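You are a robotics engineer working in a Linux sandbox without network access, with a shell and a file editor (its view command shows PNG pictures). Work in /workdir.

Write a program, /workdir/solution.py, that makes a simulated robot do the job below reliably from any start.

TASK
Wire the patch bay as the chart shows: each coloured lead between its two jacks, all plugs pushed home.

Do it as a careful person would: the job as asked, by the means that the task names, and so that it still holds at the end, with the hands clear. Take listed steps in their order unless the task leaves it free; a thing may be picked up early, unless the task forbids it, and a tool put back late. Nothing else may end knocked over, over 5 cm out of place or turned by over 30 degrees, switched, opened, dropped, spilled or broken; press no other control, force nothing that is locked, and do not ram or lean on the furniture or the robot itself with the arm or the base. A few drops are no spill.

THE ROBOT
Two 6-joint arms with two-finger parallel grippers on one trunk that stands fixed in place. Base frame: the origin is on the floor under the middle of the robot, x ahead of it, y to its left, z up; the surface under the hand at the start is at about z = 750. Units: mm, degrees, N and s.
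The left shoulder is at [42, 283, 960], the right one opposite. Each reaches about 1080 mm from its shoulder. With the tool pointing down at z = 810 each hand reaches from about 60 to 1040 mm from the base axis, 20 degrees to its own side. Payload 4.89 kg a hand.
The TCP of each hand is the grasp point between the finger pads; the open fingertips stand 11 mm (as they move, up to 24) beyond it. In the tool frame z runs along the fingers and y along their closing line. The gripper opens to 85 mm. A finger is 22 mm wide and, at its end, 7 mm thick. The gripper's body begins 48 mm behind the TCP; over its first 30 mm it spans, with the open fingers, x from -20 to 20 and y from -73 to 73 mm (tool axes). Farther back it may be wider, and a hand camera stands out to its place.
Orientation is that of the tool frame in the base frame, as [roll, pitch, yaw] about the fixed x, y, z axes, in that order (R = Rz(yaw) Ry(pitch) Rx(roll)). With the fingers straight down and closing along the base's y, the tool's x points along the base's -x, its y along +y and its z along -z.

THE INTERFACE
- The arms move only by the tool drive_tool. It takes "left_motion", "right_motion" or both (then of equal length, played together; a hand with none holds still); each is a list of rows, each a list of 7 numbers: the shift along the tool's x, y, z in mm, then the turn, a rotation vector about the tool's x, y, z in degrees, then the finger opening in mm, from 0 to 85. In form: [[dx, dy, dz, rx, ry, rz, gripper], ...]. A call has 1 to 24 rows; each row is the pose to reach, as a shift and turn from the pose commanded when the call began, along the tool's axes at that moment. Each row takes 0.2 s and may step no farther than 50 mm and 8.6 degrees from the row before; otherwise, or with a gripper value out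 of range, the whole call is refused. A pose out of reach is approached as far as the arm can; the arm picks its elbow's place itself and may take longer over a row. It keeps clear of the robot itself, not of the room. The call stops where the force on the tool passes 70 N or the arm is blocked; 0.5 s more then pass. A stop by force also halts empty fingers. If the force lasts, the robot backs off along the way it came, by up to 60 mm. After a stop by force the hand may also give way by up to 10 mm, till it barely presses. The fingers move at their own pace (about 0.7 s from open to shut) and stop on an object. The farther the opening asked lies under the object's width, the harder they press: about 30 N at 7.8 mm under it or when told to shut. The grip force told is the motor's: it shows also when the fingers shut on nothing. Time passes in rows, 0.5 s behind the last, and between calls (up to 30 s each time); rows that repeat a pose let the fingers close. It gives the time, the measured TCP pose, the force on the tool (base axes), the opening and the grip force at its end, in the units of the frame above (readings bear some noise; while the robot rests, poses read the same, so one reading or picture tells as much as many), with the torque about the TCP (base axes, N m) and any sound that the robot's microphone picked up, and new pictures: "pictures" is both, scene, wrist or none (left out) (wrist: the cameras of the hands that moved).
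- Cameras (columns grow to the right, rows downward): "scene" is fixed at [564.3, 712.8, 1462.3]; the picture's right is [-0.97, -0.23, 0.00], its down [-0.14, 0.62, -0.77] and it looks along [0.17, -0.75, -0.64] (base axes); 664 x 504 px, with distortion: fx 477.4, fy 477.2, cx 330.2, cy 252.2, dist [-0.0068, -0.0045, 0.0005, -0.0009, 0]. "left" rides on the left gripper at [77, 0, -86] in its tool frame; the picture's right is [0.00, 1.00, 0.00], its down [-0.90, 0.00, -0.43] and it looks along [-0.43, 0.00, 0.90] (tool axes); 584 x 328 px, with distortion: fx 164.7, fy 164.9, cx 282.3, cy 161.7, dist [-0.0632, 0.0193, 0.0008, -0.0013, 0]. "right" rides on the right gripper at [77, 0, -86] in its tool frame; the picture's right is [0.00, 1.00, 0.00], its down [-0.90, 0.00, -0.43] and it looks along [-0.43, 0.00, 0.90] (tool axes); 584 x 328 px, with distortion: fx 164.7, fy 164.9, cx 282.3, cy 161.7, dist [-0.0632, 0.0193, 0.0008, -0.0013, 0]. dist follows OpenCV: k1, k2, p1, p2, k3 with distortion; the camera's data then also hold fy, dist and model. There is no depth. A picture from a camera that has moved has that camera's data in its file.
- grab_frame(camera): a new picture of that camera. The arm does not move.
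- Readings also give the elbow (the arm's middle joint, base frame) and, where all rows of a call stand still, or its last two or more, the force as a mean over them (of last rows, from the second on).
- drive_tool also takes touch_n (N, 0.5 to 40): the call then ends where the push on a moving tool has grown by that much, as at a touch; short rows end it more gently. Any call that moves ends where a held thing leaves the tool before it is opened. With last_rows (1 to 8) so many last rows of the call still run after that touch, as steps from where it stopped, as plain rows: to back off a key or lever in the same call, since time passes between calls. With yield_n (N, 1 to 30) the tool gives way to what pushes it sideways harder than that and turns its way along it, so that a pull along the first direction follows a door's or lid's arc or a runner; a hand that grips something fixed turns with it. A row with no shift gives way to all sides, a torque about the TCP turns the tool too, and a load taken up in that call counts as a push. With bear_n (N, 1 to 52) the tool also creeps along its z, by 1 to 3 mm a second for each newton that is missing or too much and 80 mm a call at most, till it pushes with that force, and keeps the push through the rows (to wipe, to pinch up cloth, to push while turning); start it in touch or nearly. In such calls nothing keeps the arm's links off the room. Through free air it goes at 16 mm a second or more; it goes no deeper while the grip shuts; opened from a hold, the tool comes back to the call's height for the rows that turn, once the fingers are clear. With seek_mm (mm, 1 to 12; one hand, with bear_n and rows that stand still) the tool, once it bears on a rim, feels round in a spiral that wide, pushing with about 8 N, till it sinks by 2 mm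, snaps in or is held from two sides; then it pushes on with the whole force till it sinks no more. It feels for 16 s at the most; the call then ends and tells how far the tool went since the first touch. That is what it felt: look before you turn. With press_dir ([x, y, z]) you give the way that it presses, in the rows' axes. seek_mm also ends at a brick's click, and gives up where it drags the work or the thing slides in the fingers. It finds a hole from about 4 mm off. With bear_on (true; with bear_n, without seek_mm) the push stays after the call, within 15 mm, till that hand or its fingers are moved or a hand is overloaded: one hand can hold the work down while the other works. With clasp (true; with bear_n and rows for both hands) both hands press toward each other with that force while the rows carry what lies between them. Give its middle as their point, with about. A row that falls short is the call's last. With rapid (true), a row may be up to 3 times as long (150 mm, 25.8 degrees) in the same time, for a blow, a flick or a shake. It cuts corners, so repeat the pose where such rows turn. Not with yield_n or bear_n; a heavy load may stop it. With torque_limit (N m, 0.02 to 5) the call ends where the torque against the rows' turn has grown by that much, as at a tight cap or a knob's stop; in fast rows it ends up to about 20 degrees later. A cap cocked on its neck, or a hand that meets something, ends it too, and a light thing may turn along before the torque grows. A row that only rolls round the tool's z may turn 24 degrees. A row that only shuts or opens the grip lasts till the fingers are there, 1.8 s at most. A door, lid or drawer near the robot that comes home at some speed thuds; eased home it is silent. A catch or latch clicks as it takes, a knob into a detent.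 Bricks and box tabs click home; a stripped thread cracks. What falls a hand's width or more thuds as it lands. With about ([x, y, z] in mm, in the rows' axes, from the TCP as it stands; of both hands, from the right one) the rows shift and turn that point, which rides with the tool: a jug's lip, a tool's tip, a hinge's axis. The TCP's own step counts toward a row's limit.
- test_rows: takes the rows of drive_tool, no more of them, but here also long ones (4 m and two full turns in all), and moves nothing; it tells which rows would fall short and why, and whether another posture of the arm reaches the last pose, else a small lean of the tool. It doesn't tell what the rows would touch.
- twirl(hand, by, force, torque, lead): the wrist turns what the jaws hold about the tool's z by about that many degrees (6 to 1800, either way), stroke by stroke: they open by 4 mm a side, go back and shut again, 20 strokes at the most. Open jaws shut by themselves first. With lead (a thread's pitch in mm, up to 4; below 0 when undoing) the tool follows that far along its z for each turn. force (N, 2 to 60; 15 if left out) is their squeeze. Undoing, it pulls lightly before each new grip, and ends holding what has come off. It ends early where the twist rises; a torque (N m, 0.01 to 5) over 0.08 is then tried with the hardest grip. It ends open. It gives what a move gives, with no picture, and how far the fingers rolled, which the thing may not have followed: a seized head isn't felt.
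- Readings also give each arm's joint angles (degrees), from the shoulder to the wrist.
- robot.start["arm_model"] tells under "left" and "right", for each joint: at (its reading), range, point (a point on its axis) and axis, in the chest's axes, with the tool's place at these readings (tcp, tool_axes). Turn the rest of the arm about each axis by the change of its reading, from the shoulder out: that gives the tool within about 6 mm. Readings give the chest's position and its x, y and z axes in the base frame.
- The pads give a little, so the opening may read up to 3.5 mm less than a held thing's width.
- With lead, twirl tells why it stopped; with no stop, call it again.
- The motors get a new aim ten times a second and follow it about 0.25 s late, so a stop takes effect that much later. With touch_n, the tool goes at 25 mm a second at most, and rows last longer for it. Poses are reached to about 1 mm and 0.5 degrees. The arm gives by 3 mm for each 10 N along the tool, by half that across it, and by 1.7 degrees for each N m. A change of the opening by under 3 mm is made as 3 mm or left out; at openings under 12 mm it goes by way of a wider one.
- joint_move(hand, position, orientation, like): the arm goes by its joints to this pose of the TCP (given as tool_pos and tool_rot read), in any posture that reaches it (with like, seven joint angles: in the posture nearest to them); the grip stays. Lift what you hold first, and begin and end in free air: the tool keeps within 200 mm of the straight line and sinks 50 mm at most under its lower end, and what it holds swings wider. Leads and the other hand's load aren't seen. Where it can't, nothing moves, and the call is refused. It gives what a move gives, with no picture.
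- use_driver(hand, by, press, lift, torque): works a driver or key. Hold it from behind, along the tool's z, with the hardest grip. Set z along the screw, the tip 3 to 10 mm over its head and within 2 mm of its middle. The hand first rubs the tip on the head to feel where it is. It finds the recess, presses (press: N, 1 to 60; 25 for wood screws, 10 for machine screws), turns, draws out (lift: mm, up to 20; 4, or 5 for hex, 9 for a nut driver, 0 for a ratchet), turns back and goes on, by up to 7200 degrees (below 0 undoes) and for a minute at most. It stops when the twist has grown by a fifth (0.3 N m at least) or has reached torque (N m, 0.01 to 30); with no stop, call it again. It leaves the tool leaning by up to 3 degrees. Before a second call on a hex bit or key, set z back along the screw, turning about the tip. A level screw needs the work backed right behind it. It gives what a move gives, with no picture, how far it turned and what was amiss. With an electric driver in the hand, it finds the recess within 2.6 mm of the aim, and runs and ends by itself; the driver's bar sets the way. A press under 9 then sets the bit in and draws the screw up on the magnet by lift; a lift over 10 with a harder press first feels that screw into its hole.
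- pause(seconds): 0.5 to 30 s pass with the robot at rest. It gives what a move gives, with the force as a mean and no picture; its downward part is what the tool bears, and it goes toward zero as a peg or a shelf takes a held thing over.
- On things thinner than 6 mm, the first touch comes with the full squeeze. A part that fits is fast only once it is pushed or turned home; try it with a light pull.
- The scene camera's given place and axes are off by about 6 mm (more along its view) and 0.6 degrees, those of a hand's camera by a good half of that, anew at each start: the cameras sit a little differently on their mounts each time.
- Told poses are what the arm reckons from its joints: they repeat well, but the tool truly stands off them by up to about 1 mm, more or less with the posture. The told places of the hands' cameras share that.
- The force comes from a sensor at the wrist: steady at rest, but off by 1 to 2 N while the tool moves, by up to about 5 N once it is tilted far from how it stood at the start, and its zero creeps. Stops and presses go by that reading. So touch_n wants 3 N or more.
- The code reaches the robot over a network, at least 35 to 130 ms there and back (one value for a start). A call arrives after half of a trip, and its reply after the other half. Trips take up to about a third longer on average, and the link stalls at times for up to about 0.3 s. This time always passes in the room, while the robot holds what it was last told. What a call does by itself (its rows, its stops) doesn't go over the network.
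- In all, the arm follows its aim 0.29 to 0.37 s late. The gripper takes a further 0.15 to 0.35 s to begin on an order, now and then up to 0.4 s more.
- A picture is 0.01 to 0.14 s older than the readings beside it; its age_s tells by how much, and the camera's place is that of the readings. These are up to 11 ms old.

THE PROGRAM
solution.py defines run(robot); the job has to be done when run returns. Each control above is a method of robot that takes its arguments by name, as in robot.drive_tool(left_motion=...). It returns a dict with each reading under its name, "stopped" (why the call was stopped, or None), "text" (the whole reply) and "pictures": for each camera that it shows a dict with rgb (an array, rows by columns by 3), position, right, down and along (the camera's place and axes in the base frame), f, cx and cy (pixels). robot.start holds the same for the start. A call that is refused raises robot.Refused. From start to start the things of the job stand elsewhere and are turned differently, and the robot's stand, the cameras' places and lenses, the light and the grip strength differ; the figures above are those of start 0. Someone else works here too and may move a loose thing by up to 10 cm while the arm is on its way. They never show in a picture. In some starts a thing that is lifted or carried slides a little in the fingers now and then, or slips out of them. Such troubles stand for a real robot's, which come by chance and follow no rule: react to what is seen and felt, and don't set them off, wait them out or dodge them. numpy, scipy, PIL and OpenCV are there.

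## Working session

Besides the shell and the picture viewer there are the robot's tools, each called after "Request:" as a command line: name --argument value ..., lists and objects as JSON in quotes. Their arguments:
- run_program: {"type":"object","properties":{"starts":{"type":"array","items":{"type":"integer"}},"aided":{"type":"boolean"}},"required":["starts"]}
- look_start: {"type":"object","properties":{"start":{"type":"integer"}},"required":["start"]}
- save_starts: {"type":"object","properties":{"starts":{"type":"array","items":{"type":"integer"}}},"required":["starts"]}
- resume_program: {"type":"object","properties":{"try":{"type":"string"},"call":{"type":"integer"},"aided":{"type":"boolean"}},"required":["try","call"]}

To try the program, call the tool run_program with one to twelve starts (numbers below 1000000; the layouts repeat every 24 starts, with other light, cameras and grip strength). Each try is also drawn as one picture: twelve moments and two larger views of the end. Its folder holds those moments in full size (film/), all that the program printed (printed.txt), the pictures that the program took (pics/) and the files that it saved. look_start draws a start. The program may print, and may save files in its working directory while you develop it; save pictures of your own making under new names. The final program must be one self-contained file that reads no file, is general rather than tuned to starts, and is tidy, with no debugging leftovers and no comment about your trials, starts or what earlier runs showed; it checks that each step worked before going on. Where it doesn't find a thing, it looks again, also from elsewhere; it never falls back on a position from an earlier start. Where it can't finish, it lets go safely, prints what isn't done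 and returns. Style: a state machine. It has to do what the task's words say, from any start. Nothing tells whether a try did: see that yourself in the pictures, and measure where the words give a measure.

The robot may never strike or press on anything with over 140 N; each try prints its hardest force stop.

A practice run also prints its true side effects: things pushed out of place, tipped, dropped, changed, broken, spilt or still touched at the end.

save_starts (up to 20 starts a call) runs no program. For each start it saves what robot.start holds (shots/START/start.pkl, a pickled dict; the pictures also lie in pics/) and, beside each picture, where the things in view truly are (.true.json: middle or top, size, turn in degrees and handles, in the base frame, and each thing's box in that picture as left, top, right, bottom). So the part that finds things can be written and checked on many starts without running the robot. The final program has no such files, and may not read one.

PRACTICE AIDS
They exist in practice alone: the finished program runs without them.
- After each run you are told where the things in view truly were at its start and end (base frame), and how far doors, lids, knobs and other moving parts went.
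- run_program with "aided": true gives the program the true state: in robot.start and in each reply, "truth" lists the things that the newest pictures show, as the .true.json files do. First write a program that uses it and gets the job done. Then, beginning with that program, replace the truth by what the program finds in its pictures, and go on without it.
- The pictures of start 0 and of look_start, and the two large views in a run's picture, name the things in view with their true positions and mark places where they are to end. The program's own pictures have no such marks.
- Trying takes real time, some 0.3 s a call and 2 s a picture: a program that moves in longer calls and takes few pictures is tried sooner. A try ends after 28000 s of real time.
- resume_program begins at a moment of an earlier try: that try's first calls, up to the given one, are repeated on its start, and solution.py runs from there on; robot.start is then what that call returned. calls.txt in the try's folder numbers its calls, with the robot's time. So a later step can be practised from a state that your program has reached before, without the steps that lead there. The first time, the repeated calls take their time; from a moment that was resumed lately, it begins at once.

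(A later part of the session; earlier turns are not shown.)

```bash
cd /workdir; cat parts/a_base.py parts/b_hand.py parts/c_view.py
```

```text
"""Wire the patch bay as its chart shows."""
import collections
import contextlib
import dataclasses
import functools
import itertools

import cv2
import numpy as np
from scipy import ndimage, optimize, sparse
from scipy.sparse import csgraph
from scipy.spatial import ConvexHull, cKDTree
from scipy.spatial.transform import Rotation

# ---------------------------------------------------------------- parts (mm)

UP = np.array([0.0, 0.0, 1.0])
TABLE_Z = 750.0
BAY_HEIGHT, BAY_HALF = 52.0, np.array([178.0, 68.0])
COLUMNS, PITCH, ROW_GAP = 8, 40.0, 64.0
OUT, IN = 0, 1
JACKS = list(itertools.product((OUT, IN), range(COLUMNS)))
BARREL_R, BARREL_HALF, SHAFT, CONE = 7.0, 16.0, 30.0, 12.0
TIP = BARREL_HALF + SHAFT
CORD_R, CORD_LENGTH = 2.5, 260.0
LEG, LEG_GAP, ARCH_HEIGHT = 146.0, 40.0, 170.0
PANEL_Z = TABLE_Z + BAY_HEIGHT
CHART_WIDTH, CHART_LENGTH, CHART_LEAN = 420.0, 300.0, 30.0
CHART_PITCH, CHART_ROWS = 43.8, (221.0, 152.0)
CAMERA_AT = np.array([77.0, 0.0, -86.0])
CAMERA_TILT = 25.4
FAR = 99.0


class Setback(Exception):
    """A step did not work; the lead is looked at afresh."""


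# ------------------------------------------------------------------ geometry

def unit(v):
    v = np.asarray(v, float)
    return v / np.maximum(np.linalg.norm(v, axis=-1, keepdims=True), 1e-12)


def dot(a, b):
    return np.sum(a * b, axis=-1)


def flat(v):
    return np.asarray(v, float) * [1.0, 1.0, 0.0]


def heading(degrees):
    a = np.radians(degrees)
    return np.stack([np.cos(a), np.sin(a), np.zeros_like(a)], -1)


def bearing(v):
    return np.degrees(np.arctan2(v[..., 1], v[..., 0]))


def wrap(degrees, low=-180.0):
    return (degrees - low) % 360.0 + low


def angle_between(a, b):
    return np.degrees(np.arccos(np.clip(dot(unit(a), unit(b)), -1.0, 1.0)))


def spin(vector_degrees):
    return Rotation.from_rotvec(vector_degrees, degrees=True).as_matrix()


def spin_of(matrix):
    return Rotation.from_matrix(matrix).as_rotvec(degrees=True)


def swing(a, b):
    """The least rotation that turns one direction into another."""
    return spin(unit(np.cross(a, b)) * angle_between(a, b)[..., None])


def frame(z, x):
    """Axes (as columns) with the given z and an x as near as possible to the given one."""
    z, x = np.broadcast_arrays(unit(z), np.asarray(x, float))
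    x = unit(x - z * dot(x, z)[..., None])
    return np.stack([x, np.cross(z, x), z], -1)


def segment_distance(points, a, b):
    d = b - a
    t = np.clip(dot(points - a, d) / np.maximum(dot(d, d), 1e-9), 0.0, 1.0)
    return np.linalg.norm(points - a - t[..., None] * d, axis=-1)


def turned(R, vectors):
    return np.einsum("...ij,...j->...i", R, vectors)


def ramp(v, low, high):
    return np.clip((v - low) / (high - low), 0.0, 1.0)


class Box:
    def __init__(self, centre, axes, half):
        self.centre, self.axes, self.half = np.asarray(centre, float), axes, np.asarray(half, float)

    def distance(self, points):
        q = np.abs((points - self.centre) @ self.axes) - self.half
        beyond = np.maximum(q, 0.0)
        deepest = np.maximum(np.maximum(q[..., 0], q[..., 1]), q[..., 2])
        return np.sqrt(np.einsum("...i,...i->...", beyond, beyond)) + np.minimum(deepest, 0.0)

    def rim(self, spacing):
        """Points round the edge of the face that the box's third axis points to."""
        corners = self.half * np.array([[-1, -1, 1], [1, -1, 1], [1, 1, 1], [-1, 1, 1], [-1, -1, 1]])
        sides = [np.linspace(a, b, int(np.linalg.norm(b - a) / spacing), endpoint=False)
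                 for a, b in zip(corners, corners[1:])]
        return self.centre + np.concatenate(sides) @ self.axes.T


# ---------------------------------------------------------------- kinematics

class Kinematics:
    """Closed-form kinematics of one arm with its elbow up, from the robot's own arm model."""

    def __init__(self, start, hand):
        model = start["arm_model"][hand]
        chest = np.array(start["chest axes"], float).T
        origin = np.array(start["chest position"], float)
        self.used = [i for i, axis in enumerate(model["axis"]) if np.linalg.norm(axis) > 0.5]
        self.at = np.array(model["at"], float)[self.used]
        self.limits = np.array(model["range"], float)[self.used]
        point = np.array(model["point"], float)[self.used] @ chest.T + origin
        axis = unit(np.array(model["axis"], float)[self.used] @ chest.T)
        tcp = chest @ model["tcp"] + origin
        tool = chest @ np.array(model["tool_axes"], float).T
        self.base = point[0]
        pitch = unit(flat(axis[1]))
        ahead = np.cross(pitch, UP)
        self.upper = np.hypot((point[2] - point[1]) @ ahead, point[2][2] - point[1][2])
        self.fore = np.hypot((point[3] - point[2]) @ ahead, point[3][2] - point[2][2])
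        self.hand_length = abs((tcp - point[4]) @ tool[:, 2])
        wrist = tcp - self.hand_length * tool[:, 2]
        self.offset = (wrist - self.base) @ pitch
        self.wrist_link = np.linalg.norm(wrist - point[4])
        self.link_sign = np.sign(np.cross(tool[:, 2], pitch) @ (wrist - point[4]))
        self.signs = np.sign([axis[0] @ UP, axis[1] @ pitch, axis[2] @ pitch, axis[3] @ pitch,
                              axis[4] @ np.cross(pitch, tool[:, 2]), axis[5] @ tool[:, 2]])
        self.zero = self._angles(tcp, tool)[0]

    def _angles(self, p, R):
        """Geometric joint angles, spare reach and the places of elbow, both wrist knuckles and wrist."""
        z = R[..., 2]
        wrist = p - self.hand_length * z
        w = wrist - self.base
        span = np.maximum(np.hypot(w[..., 0], w[..., 1]), abs(self.offset) + 1.0)
        swing = bearing(w) - np.degrees(np.arcsin(self.offset / span))
        ahead = heading(swing)
        pitch = np.cross(UP, ahead)
        link = unit(np.cross(z, pitch)) * self.link_sign
        knuckle = wrist - self.wrist_link * link
        r, h = dot(knuckle - self.base, ahead), knuckle[..., 2] - self.base[2]
        d = np.hypot(r, h)
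        bend = np.arccos(np.clip((d * d - self.upper ** 2 - self.fore ** 2)
                                 / (2 * self.upper * self.fore), -1.0, 1.0))
        lift = np.arctan2(r, h) - np.arctan2(self.fore * np.sin(bend), self.upper + self.fore * np.cos(bend))
        nod = np.arctan2(dot(link, ahead), link[..., 2]) - lift - bend
        roll = np.degrees(np.arctan2(dot(R[..., 0], np.cross(z, link)), dot(R[..., 0], link)))
        angles = np.stack([swing, np.degrees(lift), np.degrees(bend), np.degrees(nod),
                           angle_between(z, pitch), roll], -1)
        elbow = self.base + self.upper * (np.sin(lift)[..., None] * ahead + np.cos(lift)[..., None] * UP)
        joints = np.stack([elbow, knuckle - self.offset * pitch, knuckle, wrist], -2)
        return angles, self.upper + self.fore - d, joints

    def solve(self, p, R):
        """Joint readings, the room left to the nearest limit (below 0: out of reach) and joint places."""
        angles, spare, joints = self._angles(np.asarray(p, float), R)
        q = wrap(self.at + self.signs * (angles - self.zero), self.limits.mean(1) - 180.0)
        room = np.minimum(q - self.limits[:, 0], self.limits[:, 1] - q).min(-1) - 2.0
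        upright = np.minimum(angles[..., 4], 180.0 - angles[..., 4]) - 18.0
        return q, np.minimum(np.minimum(room, upright), spare - 6.0), joints

    def pose(self, q):
        """TCP and tool axes at the given joint readings."""
        swing, lift, bend, nod, side, roll = np.moveaxis(self.zero + self.signs * (q - self.at), -1, 0)
        ahead = heading(swing)
        pitch = np.cross(UP, ahead)

        def leaning(degrees):
            a = np.radians(degrees)[..., None]
            return np.sin(a) * ahead + np.cos(a) * UP

        s, r = np.radians(side)[..., None], np.radians(roll)[..., None]
        link = leaning(lift + bend + nod)
        z = np.cos(s) * pitch + np.sin(s) * np.cross(pitch, link) * self.link_sign
        p = (self.base + self.upper * leaning(lift) + self.fore * leaning(lift + bend) + self.offset * pitch
             + self.wrist_link * link + self.hand_length * z)
        return p, frame(z, np.cos(r) * link + np.sin(r) * np.cross(z, link))


# ---------------------------------------------------------- shape of the hand

def fingertip_reach(opening):
    """How far the fingertips stand beyond the TCP."""
    return np.sqrt(57.5 ** 2 - (opening / 2 - 5.7) ** 2) - 33.2


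def hand_parts(opening):
    """Convex parts of the hand in tool axes, each as eight corners."""
    h, tip = opening / 2, fingertip_reach(opening)
    crank = np.radians(-7.0 + 52.0 * (1 - opening / 85))
    knee = np.array([30.6 + 31.5 * np.cos(crank), -83.5 + 31.5 * np.sin(crank)])

    def slab(x_low, y_low, z_low, x_high, y_high, z_high):
        return np.array([[sx * x, y, z] for x, ys, z in ((x_low, y_low, z_low), (x_high, y_high, z_high))
                         for sx in (-1, 1) for y in ys])

    finger = [slab(11, (h, h + 8), tip, 11, (h, h + 11), tip - 32),
              slab(11, (h, h + 11), tip - 32, 13.5, (h, h + 31), tip - 47),
              slab(19.5, (h + 1, h + 15), tip - 38, 19.5, (6, 20), -80),
              slab(13.5, (h + 18, h + 32), tip - 47, 12, (knee[0] - 8, knee[0] + 7), knee[1]),
              slab(14, (20, knee[0] + 7), knee[1], 14, (20, 40), -92)]
    palm = [slab(20, (-38, 38), -64, 34, (-38, 38), -82), slab(34, (-38, 38), -82, 38, (-38, 38), -142)]
    return finger + [part * [1, -1, 1] for part in finger] + palm


def camera_body():
    """The hand camera's housing and its stalk, in tool axes."""
    axes = spin([0.0, -CAMERA_TILT, 0.0])
    housing = [CAMERA_AT + axes @ [x, y, z] for z in (3, -28) for x in (-22, 22) for y in (-22, 22)]
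    stalk = [[x + dx, y, z] for x, z in ((80, -112), (36, -135)) for dx in (-10, 10) for y in (-10, 10)]
    return [np.array(housing), np.array(stalk, float)]


class HandShape:
    """Distances to the hand in tool axes. The gap between the fingers counts as part of it."""
    LOW, HIGH, STEP, NEAR = np.array([-80.0, -104.0, -190.0]), np.array([150.0, 104.0, 64.0]), 2.0, 36.0

    def __init__(self, opening):
        gap = [[x, y, z] for x in (-11, 11) for y in (-opening / 2, opening / 2) for z in (fingertip_reach(opening), -64)]
        parts = hand_parts(opening) + camera_body()
        self.corners = np.unique(np.concatenate(parts).round(1), axis=0)
        self.field = np.full(self._cell(self.HIGH) + 1, FAR, np.float32)
        for part in parts + [np.array(gap, float)]:
            low = np.maximum(self._cell(part.min(0) - self.NEAR), 1)
            high = np.minimum(self._cell(part.max(0) + self.NEAR), np.array(self.field.shape) - 1)
            x, y, z = (self.LOW[k] + self.STEP * np.arange(low[k], high[k], dtype=np.float32) for k in range(3))
            planes = np.unique(ConvexHull(part).equations.round(4), axis=0)
            faces = functools.reduce(np.maximum, (a * x[:, None, None] + b * y[:, None] + c * z + d for a, b, c, d in planes))
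            beyond = [np.maximum(np.maximum(part[:, k].min() - v, v - part[:, k].max()), 0.0) for k, v in enumerate((x, y, z))]
            bounds = np.sqrt(beyond[0][:, None, None] ** 2 + beyond[1][:, None] ** 2 + beyond[2] ** 2)
            block = self.field[low[0]:high[0], low[1]:high[1], low[2]:high[2]]
            np.minimum(block, np.where(bounds > 0, np.maximum(faces, bounds), faces), out=block)

    def _cell(self, points):
        return np.rint((points - self.LOW) / self.STEP).astype(np.int32)

    def distance(self, points):
        cell = np.clip(self._cell(points), 0, np.array(self.field.shape, np.int32) - 1)
        return self.field[cell[..., 0], cell[..., 1], cell[..., 2]]


hand_shape = functools.lru_cache(maxsize=None)(HandShape)


def arm_links(base, joints, p, R):
    """The arm's links as (one end, other end, radius, number of balls that fill it)."""
    elbow, outer, inner, wrist = np.moveaxis(joints, -2, 0)
    side, z = unit(inner - outer), R[..., 2]
    return [(base + 138 * side, elbow + 138 * side, 60.0, 5), (elbow, elbow + 160 * side, 62.0, 3),
            (elbow - 15 * side, outer - 20 * side, 50.0, 8), (outer - 30 * side, inner, 48.0, 4),
            (inner + 30 * unit(inner - wrist), wrist, 48.0, 4), (wrist - 30 * z, p - 150 * z, 45.0, 4)]


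def link_balls(links):
    centres = [a + (b - a) * t for a, b, _, count in links for t in np.linspace(0, 1, count)]
    return np.stack(centres, -2), np.concatenate([[radius] * count for _, _, radius, count in links])

# ------------------------------------------------------------------- pictures

MAT_TINT = np.array([0.905, 1.0, 0.81])
HUES = {"red": (3, 9), "orange": (25, 8), "yellow": (47, 10), "green": (135, 22),
        "blue": (218, 20), "purple": (278, 25)}
COLOURS = list(HUES) + ["white"]
CAMERA_AXES = spin([0.0, -CAMERA_TILT, 0.0]) @ np.array([[0, -1.0, 0], [1, 0, 0], [0, 0, 1]])


def mat_pixels(hsv):
    return (hsv[..., 0] > 60) & (hsv[..., 0] < 170) & (hsv[..., 1] > 0.08) & (hsv[..., 1] < 0.4) & (hsv[..., 2] > 0.14)


class Camera:
    """What is learnt of one camera: its colour cast and how it truly sits on its mount."""

    def __init__(self, name, picture):
        self.name = name
        self.mount = np.zeros(6)
        self.gain, self.mat_level, self.mat_share = np.ones(3, np.float32), 0.45, 0.0
        self.balance(picture["rgb"])

    def balance(self, rgb):
        smooth = cv2.blur(rgb.astype(np.float32) / 255, (7, 7))
        mat = mat_pixels(cv2.cvtColor(smooth, cv2.COLOR_RGB2HSV))
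        if mat.mean() > 0.05:
            tint = np.median(smooth[mat] / smooth[mat][:, 1:2], axis=0)
            self.mat_level = float(np.median(smooth[mat][:, 1]))
            if mat.mean() > 0.6 * self.mat_share:
                self.gain, self.mat_share = (MAT_TINT / tint).astype(np.float32), max(mat.mean(), self.mat_share)


class View:
    """One picture, with its geometry and the colours found in it."""

    def __init__(self, camera, picture, opening=None):
        self.camera = camera
        camera.balance(picture["rgb"])
        self.rgb = picture["rgb"].astype(np.float32) / 255 * camera.gain
        self.mat_level = camera.mat_level
        self.grey = self.rgb.mean(-1)
        self.hsv = cv2.cvtColor(cv2.GaussianBlur(self.rgb, (0, 0), 0.6), cv2.COLOR_RGB2HSV)
        self.told_place = np.array(picture["position"], float)
        self.told_axes = frame(picture["along"], picture["right"])
        self.focal = np.array([picture["f"], picture.get("fy", picture["f"])], float)
        self.centre = np.array([picture["cx"], picture["cy"]], float)
        self.dist = np.array(picture.get("dist", np.zeros(5)), float)
        self.masks, self.layers = {}, {}
        self.on_chart = self.on_bay = np.zeros(self.grey.shape, np.float32)
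        self.clear = np.ones(self.grey.shape, np.float32)
        if opening is not None:
            self._blank_fingers(opening)

    def _blank_fingers(self, opening):
        axes, place = CAMERA_AXES @ spin(self.camera.mount[3:]), CAMERA_AT + CAMERA_AXES @ self.camera.mount[:3]
        blocked = np.zeros(self.grey.shape, np.uint8)
        for part in hand_parts(opening):
            local = (part - place) @ axes
            local[:, 2] = np.maximum(local[:, 2], 12.0)
            corners = local[:, :2] / local[:, 2:]
            corners = np.where(np.linalg.norm(corners, axis=1, keepdims=True) < 2, self._pixels(local),
                               self.centre + 0.95 * self.focal * corners)
            cv2.fillConvexPoly(blocked, cv2.convexHull(corners.round().astype(np.int32)), 1)
        dark = cv2.dilate((self.hsv[..., 2] < 0.22).astype(np.uint8), np.ones((3, 3), np.uint8))
        blocked = cv2.erode(blocked, np.ones((5, 5), np.uint8)) | cv2.dilate(blocked, np.ones((9, 9), np.uint8)) & dark
        self.clear[blocked > 0] = 0.0

    def pose(self, mount=None):
        mount = self.camera.mount if mount is None else mount
        return self.told_place + self.told_axes @ mount[:3], self.told_axes @ spin(mount[3:])

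    def _pixels(self, local):
        xy = np.clip(local[..., :2] / np.maximum(local[..., 2:], 1e-3), -2.6, 2.6)
        x, y = xy[..., 0], xy[..., 1]
        k1, k2, p1, p2, k3 = self.dist
        r = x * x + y * y
        scale = np.maximum(1 + r * (k1 + r * (k2 + r * k3)), 0.8)
        bent = np.stack([x * scale + 2 * p1 * x * y + p2 * (r + 2 * x * x),
                         y * scale + p1 * (r + 2 * y * y) + 2 * p2 * x * y], -1)
        return np.where(local[..., 2:] > 1.0, bent * self.focal + self.centre, -1e4)

    def project(self, points, mount=None):
        place, axes = self.pose(mount)
        return self._pixels((np.asarray(points, float) - place) @ axes)

    def cover(self, points, border=2):
        """The pixels that a convex body with these points on it covers."""
        place, axes = self.pose()
        local = (points - place) @ axes
        local = local[np.linalg.norm(local[:, :2], axis=1) < 2.6 * local[:, 2]]
        covered = np.zeros(self.grey.shape, np.uint8)
        if len(local) > 2:
            cv2.fillConvexPoly(covered, cv2.convexHull(self._pixels(local).round().astype(np.int32)), 1)
        return cv2.dilate(covered, np.ones((2 * border + 1,) * 2, np.uint8)).astype(np.float32)

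    def sample(self, points, *images):
        """The images' values where the points show; 0 outside the picture."""
        uv = self.project(points).astype(np.float32)
        shape, count = uv.shape[:-1], uv[..., 0].size
        uv = np.pad(uv.reshape(-1, 2), ((0, -count % 256), (0, 0))).reshape(-1, 256, 2)
        values = [cv2.remap(image, uv, None, cv2.INTER_LINEAR).reshape((-1,) + image.shape[2:])[:count]
                  .reshape(shape + image.shape[2:]) for image in images]
        return values[0] if len(values) == 1 else values

    def mask(self, colour):
        """How well each pixel fits a lead's colour, from 0 to 1."""
        if colour not in self.masks:
            hue, saturation, value = np.moveaxis(self.hsv, -1, 0)
            if colour == "white":
                red, green, blue = np.moveaxis(cv2.GaussianBlur(self.rgb, (0, 0), 0.6), -1, 0)
                level = np.minimum(np.minimum(red, green), blue) / self.mat_level
                above = cv2.morphologyEx(level, cv2.MORPH_TOPHAT, cv2.getStructuringElement(cv2.MORPH_ELLIPSE, (29, 29)))
                greenness = 1 - (red + blue) / np.maximum(2 * green, 0.02)
                fit = ramp(above, 0.15, 0.55) * ramp(saturation, 0.32, 0.22) * ramp(greenness, 0.125, 0.085)
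            else:
                middle, width = HUES[colour]
                chroma = saturation * value / (value + 0.03)
                fit = ramp(np.abs(wrap(hue - middle)), 1.5 * width, width) * ramp(value, 0.05, 0.11)
                fit = fit * (ramp(chroma, 0.26, 0.46) if colour == "green" else ramp(chroma, 0.16, 0.46))
            self.masks[colour] = fit.astype(np.float32)
        return self.masks[colour]

    def layer(self, colour, low=False):
        """A colour's mask and where it can be trusted; `low` is for things on the table, which the bay may hide."""
        if (colour, low) not in self.layers:
            others = np.max([self.mask(other) for other in HUES if other != colour], axis=0)
            solid = cv2.erode(others, np.ones((3, 3), np.uint8))
            known = self.clear * (1 - self.on_chart) * (1 - low * self.on_bay) * ramp(solid, 0.9, 0.6)
            self.layers[colour, low] = np.dstack([cv2.GaussianBlur(self.mask(colour), (0, 0), 0.7), known]).astype(np.float32)
        return self.layers[colour, low]


def plane_grid(centre, axes, half, step):
    """Points on a plane; the first index runs along axes[:, 0], the second along axes[:, 1]."""
    a, b = (np.arange(-round(h / step), round(h / step) + 1) * step for h in half)
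    return centre + a[:, None, None] * axes[:, 0] + b[None, :, None] * axes[:, 1]
```

```bash
cd /workdir; cat parts/d_room.py parts/e_leads.py
```

```text
# ------------------------------------------------------------- table and bay

class Table:
    """The green top. Its axes point away from the robot and to the left; a wall runs along its right edge."""

    def __init__(self, views):
        step = 5.0
        grid = plane_grid(np.array([600.0, 0.0, TABLE_Z]), np.eye(3), (1100, 1400), step)
        green = np.zeros(grid.shape[:2], bool)
        for view in views:
            hsv = cv2.cvtColor(cv2.blur(view.rgb, (3, 3)), cv2.COLOR_RGB2HSV)
            mat = mat_pixels(hsv) & (hsv[..., 1] > 0.13) & (np.abs(hsv[..., 0] - 95) < 25)
            place = view.pose()[0]
            steep = np.linalg.norm(flat(grid - place), axis=-1) < 2.2 * (place[2] - TABLE_Z)
            green |= ndimage.binary_opening((view.sample(grid, mat * view.clear) > 0.5) & steep, np.ones((5, 5)))
        labels, count = ndimage.label(ndimage.binary_closing(green, np.ones((9, 9))))
        if count == 0:
            raise Setback("the table is not in view")
        points = grid[labels == 1 + np.argmax(np.bincount(labels.ravel())[1:])]

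        def extent(yaw):
            local = points @ frame(UP, heading(yaw))
            return np.percentile(local[:, :2], [0.3, 99.7], axis=0) + [[-4.0], [4.0]]

        def edge_sharpness(yaw):
            local = points @ frame(UP, heading(yaw))
            counts = [np.histogram(local[:, k], np.arange(-2000, 2000, 10.0))[0] for k in (0, 1)]
            return sum(np.sum(np.diff(ndimage.gaussian_filter1d(c.astype(float), 1.5)) ** 2) for c in counts)

        facing = bearing(points.mean(0))
        yaw = max(facing + np.arange(-44, 45, 0.5), key=edge_sharpness)
        self.axes = frame(UP, heading(yaw))
        (self.front, self.right), (self.back, self.left) = extent(yaw)

    def point(self, depth, side, height=0.0):
        return self.axes @ [depth, side, TABLE_Z + height]

    def block(self, depths, sides, heights):
        low, high = (self.point(*corner) for corner in zip(depths, sides, heights))
        return Box((low + high) / 2, self.axes, np.abs((high - low) @ self.axes) / 2)

    def surroundings(self):
        """The top, the wall on the right with the board that hangs on it, and the things kept along the back."""
        far = 3000.0
        return [self.block((-far, far), (-far, far), (-far, 0.0)),
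                self.block((-far, far), (-far, self.right + 12), (-far, far)),
                self.block((self.front - 345, self.front + 345), (-far, self.right + 70), (242.0, far)),
                self.block((self.front + 660, far), (-far, far), (-far, 280.0))]

    def margin(self, points):
        """Distance to the nearest edge, below 0 off the table."""
        depth, side, _ = np.moveaxis(points @ self.axes, -1, 0)
        return np.min([depth - self.front, self.back - depth, side - self.right, self.left - side], axis=0)


def ring_response(image, step):
    """Peaks at bright rings with a dark hole, in a top view with `step` mm a pixel."""
    n = int(12 / step)
    radius = np.hypot(*np.mgrid[-n:n + 1, -n:n + 1]) * step
    level = np.sqrt(np.maximum(image, 0.0))

    def zone(weight):
        return cv2.filter2D(level, -1, (weight / weight.sum()).astype(np.float32))

    hole = zone(ramp(radius, 3.5, 2.0))
    ring = ramp(np.abs(radius - 6.2), 2.4, 1.2)
    around = zone(ramp(np.abs(radius - 11.0), 1.8, 0.8))
    y, x = np.mgrid[-n:n + 1, -n:n + 1]
    halves = [zone(ring * (side >= 0)) for side in (x, -x, y, -y)]
    return 0.5 * (np.min(halves, axis=0) + zone(ring)) - 0.6 * hole - 0.4 * around


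class Bay:
    """The patch bay. Its axes run along the rows to the right, from the IN row to the OUT row, and up."""

    def __init__(self, centre, yaw):
        self.centre, self.yaw = np.array(centre, float), float(yaw)

    @property
    def axes(self):
        return frame(UP, heading(self.yaw))

    def jack(self, jack):
        row, column = jack
        return self.centre + self.axes @ [(column - (COLUMNS - 1) / 2) * PITCH, (0.5 - row) * ROW_GAP, 0.0]

    def jacks(self):
        return np.array([self.jack(j) for j in JACKS])

    def box(self):
        return Box(self.centre - UP * BAY_HEIGHT / 2, self.axes, np.r_[BAY_HALF, BAY_HEIGHT / 2])


def match_pattern(layers, size, pattern, yaws, edge):
    """Slides a weighted pattern of (layer, cell offset, weight) over top views: (cell, yaw, strength)."""
    n = size - 2 * edge
    best = (None, 0.0, -np.inf)
    for yaw in yaws:
        total = np.zeros((n, n), np.float32)
        for layer, offset, weight in pattern(yaw):
            i, j = np.round(offset[:2]).astype(int) + edge
            total += weight * layers[layer][i:i + n, j:j + n]
        i, j = np.unravel_index(np.argmax(total), total.shape)
        if total[i, j] > best[2]:
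            best = ((i + edge, j + edge), yaw, float(total[i, j]))
    return best


def search_bay(view, centre, half, yaws, seated, step=2.0):
    """Best match in one view of the open jacks and the plugs that are seated: (bay, strength)."""
    grid = plane_grid(flat(centre) + UP * PANEL_Z, np.eye(3), (half + 180, half + 180), step)
    grey, clear = view.sample(grid, view.grey, view.clear)
    layers = {None: np.clip(ring_response(grey, step), -0.02, 0.1) * (cv2.erode(clear, np.ones((9, 9))) > 0.9)}
    layers.update({colour: 0.05 * view.sample(grid + UP * BARREL_HALF, view.mask(colour)) for colour in seated.values()})

    def pattern(yaw):
        return [(seated.get(jack), place / step, 1 / len(JACKS)) for jack, place in zip(JACKS, Bay(np.zeros(3), yaw).jacks())]

    layers = {key: cv2.GaussianBlur(layer, (0, 0), 0.8) for key, layer in layers.items()}
    cell, yaw, strength = match_pattern(layers, len(grid), pattern, yaws, int(180 / step))
    return Bay(grid[cell], yaw), strength


def sight_jacks(view, bay, reach=5.0, skip=()):
    """The open jacks that show clearly near their expected places: [(view, jack, pixel)]."""
    step, found = 0.5, []
    place = view.pose()[0]
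    for jack in JACKS:
        way = bay.jack(jack) - place
        if jack in skip or angle_between(way, -UP) > 58 or np.linalg.norm(way) > 340:
            continue
        grid = plane_grid(bay.jack(jack), bay.axes, (reach + 12, reach + 12), step)
        grey, clear = view.sample(grid, view.grey, view.clear)
        response = ring_response(grey, step)[24:-24, 24:-24]
        i, j = np.unravel_index(np.argmax(response), response.shape)
        inside = 0 < i < len(response) - 1 and 0 < j < len(response) - 1
        if not inside or response[i, j] < 0.1 or clear[i + 4:i + 45, j + 4:j + 45].min() < 0.9:
            continue
        shift = [0.5 * (a - c) / (a - 2 * b + c - 1e-9) for a, b, c in (response[i - 1:i + 2, j], response[i, j - 1:j + 2])]
        found.append((view, jack, view.project(grid[i + 24, j + 24] + step * bay.axes[:, :2] @ shift)))
    return found


def fit_bay(sightings, bay, camera=None):
    """The bay's pose that explains the sightings; with a camera given, that camera's mount is fitted too."""
    groups = [(view, list(group)) for view, group in itertools.groupby(sightings, key=lambda s: s[0])]
    slack = np.r_[0.8, 0.8, 0.8, 0.15, 0.15, 0.15]

    def misfit(x):
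        trial = Bay(bay.centre + x[:3], bay.yaw + x[3])
        parts = [x[:4] / [30.0, 30.0, 0.2, 5.0], x[4:10] / np.r_[3.5, 3.5, 3.5, 0.4, 0.4, 0.4]]
        for k, (view, group) in enumerate(groups):
            own = x[10 + 6 * k:16 + 6 * k]
            mount = (x[4:10] if view.camera is camera else view.camera.mount) + own * slack
            error = view.project([trial.jack(jack) for _, jack, _ in group], mount) - [pixel for _, _, pixel in group]
            parts += [np.arcsinh(error.ravel() / 0.4), own * 2.0]
        return np.concatenate(parts)

    x = optimize.least_squares(misfit, np.zeros(10 + 6 * len(groups))).x
    if camera is not None:
        camera.mount = x[4:10]
    return Bay(bay.centre + flat(x[:3]), bay.yaw + x[3])


# ---------------------------------------------------------------------- chart

class Chart:
    """The leaning chart. Its axes run to the right, up its face and out of it."""

    def __init__(self, foot, yaw):
        self.foot, self.yaw = np.array(foot, float), float(yaw)
        self.axes = frame(UP, heading(yaw)) @ spin([90.0 - CHART_LEAN, 0.0, 0.0])

    def spot(self, row, column):
        return self.foot + self.axes @ [(column - (COLUMNS - 1) / 2) * CHART_PITCH, CHART_ROWS[row], 0.0]

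    def pattern(self):
        """The printed jacks count for a place, the paper between them against it."""
        spots = [(row, self.spot(row, column), 1 / len(JACKS)) for row, column in JACKS]
        return spots + [(row, self.spot(row, column - 0.5), -1 / len(JACKS))
                        for row in (OUT, IN) for column in range(COLUMNS + 1)]

    def box(self, border=0.0):
        """The board with the stand behind it."""
        return Box(self.foot + self.axes @ [0.0, CHART_LENGTH / 2, -100.0], self.axes,
                   np.array([CHART_WIDTH / 2, CHART_LENGTH / 2, 100.0]) + border)

    def read(self, view):
        """The wiring {colour: its two jacks}, or None if this view does not show it beyond doubt."""
        patch = plane_grid(np.zeros(3), self.axes, (2.0, 2.0), 2.0).reshape(-1, 3)
        wiring = {}
        for row, column in JACKS:
            spot = self.spot(row, column) + patch
            beside = np.concatenate([self.spot(row, column + side) + patch for side in (-0.5, 0.5)])
            if view.sample(np.concatenate([spot, beside]), view.clear).min() < 0.9:
                return None
            fits = {colour: view.sample(spot, view.mask(colour)).mean() for colour in HUES}
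            colour = max(fits, key=fits.get)
            if fits[colour] < 0.4:
                shade = view.sample(spot, view.grey).mean() / max(np.median(view.sample(beside, view.grey)), 0.01)
                colour = "white" if shade > 0.9 else None
            if colour:
                wiring.setdefault(colour, []).append((row, column))
        return wiring if wiring and all(len(jacks) == 2 for jacks in wiring.values()) else None


def ink(view):
    return cv2.GaussianBlur(np.max([view.mask(colour) for colour in HUES], axis=0), (0, 0), 1.6) * view.clear


def search_chart(view, centre, half, yaws, step=3.0):
    """Best match of the printed jack map in one view: (chart, strength)."""
    grid = plane_grid(flat(centre) + UP * TABLE_Z, np.eye(3), (half + 240, half + 240), step)
    image = ink(view)
    layers = [view.sample(grid + UP * Chart(np.zeros(3), 0.0).spot(row, 0)[2], image) for row in (OUT, IN)]
    cell, yaw, strength = match_pattern(
        layers, len(grid), lambda yaw: [(row, spot / step, weight) for row, spot, weight in Chart(np.zeros(3), yaw).pattern()],
        yaws, int(240 / step))
    return Chart(grid[cell], yaw), strength


# ------------------------------------------------------------ plugs and leads

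LYING_Z = TABLE_Z + BARREL_R
HANG_GAP, HANG_DROP = 45.0, 56.0


def beads(points, radii):
    """Balls that stand for a thin thing: rows of x, y, z and radius."""
    points = np.reshape(points, (-1, 3))
    return np.c_[points, np.broadcast_to(radii, len(points))]


NO_BEADS = beads(np.zeros((0, 3)), 0.0)


class Plug:
    """The middle of a plug's barrel and the direction of its tip."""

    def __init__(self, centre, axis, score=1.0):
        self.centre, self.axis, self.score = np.array(centre, float), unit(axis), float(score)

    def at(self, along):
        return self.centre + np.multiply.outer(along, self.axis)

    def beads(self):
        return beads(self.at([-25, -19, -11, -4, 4, 11, 22, 32, 42]), [4.5, 5, 7, 7, 7, 7, 3.2, 3.2, 3.2])

    def distance(self, points):
        return segment_distance(points, self.at(-BARREL_HALF - CONE), self.at(TIP))


def seated_plug(bay, jack):
    return Plug(bay.jack(jack) + UP * BARREL_HALF, -UP)


def arch(first, second, doubt=9.0):
    """Where the cord between two standing plugs should run; the beads swell with the doubt about it."""
    t = np.linspace(0, 1, 27)[:, None]
    a, b = first.at(-BARREL_HALF - CONE), second.at(-BARREL_HALF - CONE)
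    curves = [(1 - t) ** 3 * a + 3 * t * (1 - t) ** 2 * (a - k * first.axis) + 3 * t * t * (1 - t) * (b - k * second.axis)
              + t ** 3 * b for k in range(40, 200, 8)]
    curve = min(curves, key=lambda c: abs(np.linalg.norm(np.diff(c, axis=0), axis=1).sum() - CORD_LENGTH))
    run = np.r_[0.0, np.cumsum(np.linalg.norm(np.diff(curve, axis=0), axis=1))]
    even = np.stack([np.interp(t[:, 0] * run[-1], run, curve[:, k]) for k in range(3)], -1)
    return beads(even, CORD_R + doubt * np.sin(np.pi * t[:, 0]) ** 2)


# A plug's outline: along its axis, across it, which end face bulges there, the outward normal, and a weight.
OUTLINE = np.array([(along, side * BARREL_R, 0, 0, side, 1.0) for along in (-13, -6.5, 0, 6.5, 13) for side in (-1, 1)]
                   + [(along, side * 4.5, 0, 0, side, 0.8) for along in (-21, -27) for side in (-1, 1)]
                   + [(BARREL_HALF, side * across, 1, 1, 0, 1.0) for across in (4.2, 5.2) for side in (-1, 1)]
                   + [(-BARREL_HALF, side * 6.3, -1, -1, 0, 0.5) for side in (-1, 1)])


def outline_fit(view, colour, centres, axes, reach, low):
    """How well plugs at these poses explain one view (0 to 1), and how much of their outline it shows."""
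    eye = view.pose()[0]
    ray = unit(centres - eye)
    across = unit(np.cross(axes, ray))
    onward = np.cross(ray, across)
    along, side, face, normal_onward, normal_across, weight = OUTLINE.T
    bulge = np.abs(dot(axes, ray))[:, None] * face * np.sqrt(BARREL_R ** 2 - side ** 2)
    edge = (centres[:, None] + axes[:, None] * along[:, None] + across[:, None] * side[:, None]
            + onward[:, None] * bulge[..., None])
    pixel = np.linalg.norm(centres - eye, axis=1) / view.focal[0]
    step = ((onward[:, None] * normal_onward[:, None] + across[:, None] * normal_across[:, None])
            * np.maximum(reach, 1.7 * pixel)[:, None, None])
    ends = centres[:, None] + axes[:, None] * np.array([[-33.0], [-10.0], [0.0], [10.0], [36.0], [54.0]])
    values = view.sample(np.concatenate([edge - step, edge + step, ends], 1), view.layer(colour, low))
    (inside, outside, ends), n = np.split(values, [len(side), 2 * len(side)], axis=1), weight.sum()
    seen = np.minimum(inside[..., 1], outside[..., 1]) * weight
    cord, body, past = ends[:, 0, 0] * ends[:, 0, 1], ends[:, 1:4], ends[:, 4:, 0] * ends[:, 4:, 1]
    hollow = ((1 - body[..., 0]) * body[..., 1]).mean(1)
    fit = (dot(seen, inside[..., 0] - outside[..., 0]) / n + 0.08 * cord - 0.3 * hollow
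           - 0.08 * past @ ([0.0, 2.0] if colour == "white" else [1.0, 1.0]))
    return fit, seen.sum(1) / n


def plug_scores(views, colour, centres, axes, reach=0.0, low=False):
    fits, seen = np.mean([outline_fit(view, colour, centres, axes, reach, low) for view in views], axis=0)
    return fits / (0.4 + 0.6 * seen)


def refine_plug(views, colour, plug, lying=False, spread=3.0, rounds=11):
    """Moves the plug to where it fits the views best; a lying plug stays flat on the table."""
    chance = np.random.default_rng(0)
    free = np.array([1.0, 1.0, 0.0 if lying else 1.0])
    centre, axis = plug.centre, unit(plug.axis * free)
    if lying:
        centre = flat(centre) + UP * LYING_Z
    for k in range(rounds):
        size = spread * (0.12 / spread) ** (k / (rounds - 1))
        centres = centre + chance.normal(size=(120, 3)) * size * free
        axes = unit(axis + chance.normal(size=(120, 3)) * size / 14 * free)
        best = np.argsort(plug_scores(views, colour, centres, axes, size, lying))[-12:]
        centre, axis = centres[best].mean(0), unit(axes[best].mean(0))
    return Plug(centre, axis, plug_scores(views, colour, centre[None], axis[None], low=lying)[0])


def stoutness(view, colour, spots, low):
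    """How far the colour round each spot is as thick as a barrel, and whether the view shows the spot."""
    layer = view.layer(colour, low)
    inner = cv2.distanceTransform((layer[..., 0] > 0.4).astype(np.uint8), cv2.DIST_L2, 3)
    depth, known = np.moveaxis(view.sample(spots, np.dstack([inner, layer[..., 1]])), -1, 0)
    radius = depth * np.linalg.norm(spots - view.pose()[0], axis=-1) / view.focal[0]
    return ramp(radius, 1.5, 7.0) * known, known


def spread_out(points, merit, spacing, count):
    """Indices of the best points that keep their spacing from one another."""
    left, chosen = np.argsort(-merit), []
    spacing = np.broadcast_to(spacing, len(points))
    while len(left) and len(chosen) < count:
        chosen.append(left[0])
        left = left[np.linalg.norm(points[left] - points[left[0]], axis=1) > spacing[left[0]]]
    return np.array(chosen, int)


def sphere(count):
    height = np.linspace(-1, 1, count)
    return heading(np.arange(count) * 137.508) * np.sqrt(1 - height ** 2)[:, None] + UP * height[:, None]


def find_plugs(views, colour, spots, lying):
    """The plugs of a colour whose barrels lie near some of the spots, the clearest first."""
    stout, known = np.sum([stoutness(view, colour, spots, lying) for view in views], axis=0)
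    merit = stout / (0.7 * known + 0.3 * len(views))
    spots, merit = spots[merit > 0.3], merit[merit > 0.3]
    ways = heading(np.arange(0.0, 360.0, 8.0)) if lying else sphere(260)
    axes, shifts = np.repeat(ways, 3, axis=0), np.tile([-7.0, 0.0, 7.0], len(ways))[:, None]
    guesses = []
    for spot in spots[spread_out(spots, merit, 7.0, 14)]:
        scores = plug_scores(views, colour, spot + axes * shifts, axes, 3.5, lying)
        best = np.argmax(scores)
        guesses.append(Plug(spot + axes[best] * shifts[best], axes[best], scores[best]))
    plugs = []
    for guess in sorted(guesses, key=lambda g: -g.score)[:7]:
        if guess.score > 0.2 and all(np.linalg.norm(guess.centre - plug.centre) > 8 or dot(guess.axis, plug.axis) < 0.8
                                     for plug in plugs):
            plugs.append(refine_plug(views, colour, guess, lying))
    found = []
    for plug in sorted(plugs, key=lambda p: -p.score):
        if plug.score > 0.35 and all(other.distance(plug.centre) > 10 for other in found):
            found.append(plug)
    return found


def settle_plug(views, colour, plug, spread=2.0):
    """Refines a plug on the table, which lies flat unless the views clearly show it raised."""
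    lying = refine_plug(views, colour, plug, True, spread)
    if len(views) < 2:
        return lying
    raised = refine_plug(views, colour, plug, False, spread)
    flat_score = plug_scores(views, colour, lying.centre[None], lying.axis[None])[0]
    lifted = raised.centre[2] > LYING_Z + 3.0 and raised.score > flat_score + 0.05
    return raised if lifted else lying


def hanging_plug(view, colour, held):
    """The second plug of a lead that hangs from an upright one, or None if it does not hang as it should."""
    way, gap, drop, tilt = (grid.reshape(-1, 1) for grid in np.mgrid[0:360:5.0, -15:16:3.0, -18:19:6.0, -0.2:0.3:0.2])
    centres = held.centre + heading(way[:, 0]) * (HANG_GAP + gap) - UP * (HANG_DROP + drop)
    axes = unit(-UP - tilt * heading(way[:, 0]))
    scores = plug_scores([view], colour, centres, axes, 3.0)
    best = np.argmax(scores - 0.05 * ((gap[:, 0] / 10.0) ** 2 + (drop[:, 0] / 10.0) ** 2))
    note("   hanging", (centres[best] - held.centre).round(), tilt[best].round(1), round(scores[best], 2), against(Plug(centres[best], axes[best]), view, colour))  #D
    return Plug(centres[best], axes[best], scores[best]) if scores[best] > 0.55 else None


def stands(plug, bay):
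    """Whether a plug stands on its tip on the panel, or in a jack's mouth."""
    return angle_between(plug.axis, -UP) < 50.0 and bay.box().distance(plug.at(TIP)) < 10.0


def loose_plugs(views, colour, bay, anchor):
    """Plugs near a seated one, those that stand on the panel first; others count only if they show very clearly."""
    spots = anchor.centre + np.mgrid[-130:131:4.5, -130:131:4.5, -62:60:4.5].reshape(3, -1).T
    spots = spots[(anchor.distance(spots) > 12.0) & (bay.box().distance(spots) > 4.0)]
    raised = (np.abs(spots[:, 2] - PANEL_Z - 42.0) < 14.0) & (bay.box().distance(flat(spots) + UP * PANEL_Z) < 20.0)
    plugs = [plug for plug in find_plugs(views, colour, spots[raised], False) if stands(plug, bay)]
    if not plugs or plugs[0].score < 0.5:
        plugs += [plug for plug in find_plugs(views, colour, spots[~raised], False) if plug.score > 0.55]
    note("   second", [((p.centre - anchor.centre) @ bay.axes).round().tolist() + [round(p.score, 2), (p.axis @ bay.axes)[:2].round(2).tolist()] for p in plugs])  #D
    return sorted((plug for plug in plugs if anchor.distance(plug.centre) > 11.0), key=lambda plug: -plug.score - 0.15 * stands(plug, bay))


def trace_lead(views, colour, floor, step):
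    """Beads along the lead that shows over a grid just above the table (NaN where none can lie)."""
    heights, usable = np.arange(TABLE_Z + CORD_R, TABLE_Z + 42.0, 1.5), np.isfinite(floor[..., 0])
    middle, found = floor[usable].mean(0), NO_BEADS
    for view in sorted(views, key=lambda v: angle_between(v.pose()[0] - middle, UP)):
        eye, fit = view.pose()[0], np.zeros(usable.shape)
        fit[usable] = view.sample(floor[usable], view.layer(colour, True)).prod(-1)
        filled = ndimage.binary_opening(fit > 0.3, np.ones((2, 2))) if step < 3 else fit > 0.3
        if not filled.any():
            continue
        radius = (ndimage.distance_transform_edt(filled) - 0.5) * step
        merit = radius + 6.0 * ndimage.gaussian_filter(fit, 2.5 / step)
        ridge = filled & (merit > ndimage.maximum_filter(merit, 3) - 1.2)
        chosen = spread_out(floor[ridge], merit[ridge], np.maximum(radius[ridge] + 1.5, 6.5), 200)
        spots, radii = floor[ridge][chosen], np.clip(radius[ridge][chosen] - 1.0, CORD_R, BARREL_R)
        rays = eye + (spots - eye)[:, None] * ((heights - eye[2]) / (middle[2] - eye[2]))[:, None]
        agreement, known = np.zeros((2,) + rays.shape[:2])
        for other in views:
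            if other is not view:
                layer = other.layer(colour, True)
                own, shown = np.moveaxis(other.sample(rays, cv2.GaussianBlur(layer, (0, 0), 0.8)), -1, 0)
                agreement, known = agreement + own * shown, known + shown
        agreement = (agreement + 0.25 * 0.3) / (known + 0.25)
        neighbours = np.exp(-0.5 * (np.linalg.norm(spots[:, None] - spots, axis=-1) / 9.0) ** 2)
        smooth = neighbours @ agreement / neighbours.sum(1, keepdims=True) - 0.003 * np.abs(heights - LYING_Z)
        best = np.arange(len(spots)), np.argmax(smooth, axis=1)
        new = beads(rays[best], radii)
        explained = segment_distance(found[:, None, :3], rays[:, 0], rays[:, -1]) < found[:, 3:] + 4.0
        found = np.concatenate([found, new[(agreement[best] > 0.2) & ~explained.any(0)]])
    if len(found) == 0:
        return found
    gaps = np.linalg.norm(found[:, None, :3] - found[:, :3], axis=-1)
    labels = csgraph.connected_components(gaps < 20.0)[1]
    sizes = np.bincount(labels, found[:, 3] / CORD_R)
    near = gaps[labels == np.argmax(sizes)].min(0) < 55.0
    return found[np.isin(labels, labels[near]) & (sizes[labels] > 6.5)]


def lying_plugs(views, colour, trace):
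    """The plugs of a traced lead, as far as they can be made out."""
    stout = flat(trace[trace[:, 3] > 3.5, :3]) + UP * LYING_Z
    if len(stout) == 0:
        return []
    spots = (stout[:, None] + plane_grid(np.zeros(3), np.eye(3), (3, 3), 3.0).reshape(-1, 3)).reshape(-1, 3)
    plugs = [settle_plug(views, colour, plug) for plug in find_plugs(views, colour, spots, True)[:2]]
    return [plug for plug in plugs if plug.score > 0.5]


class Lead:
    """A lead on the table: beads along its cord, and its plugs as far as they were made out."""

    def __init__(self, cord, plugs=()):
        self.plugs = list(plugs)
        for plug in self.plugs:
            cord = cord[plug.distance(cord[:, :3]) > BARREL_R + 4]
        self.cord = cord
        self.beads = np.concatenate([cord] + [plug.beads() for plug in self.plugs])
        self.middle = self.beads[:, :3].mean(0)

    def rest(self, plug):
        """The way from one plug to the rest of the lead."""
        others = [other.centre for other in self.plugs if other is not plug]
        return (others[0] if others else self.middle) - plug.centre
```

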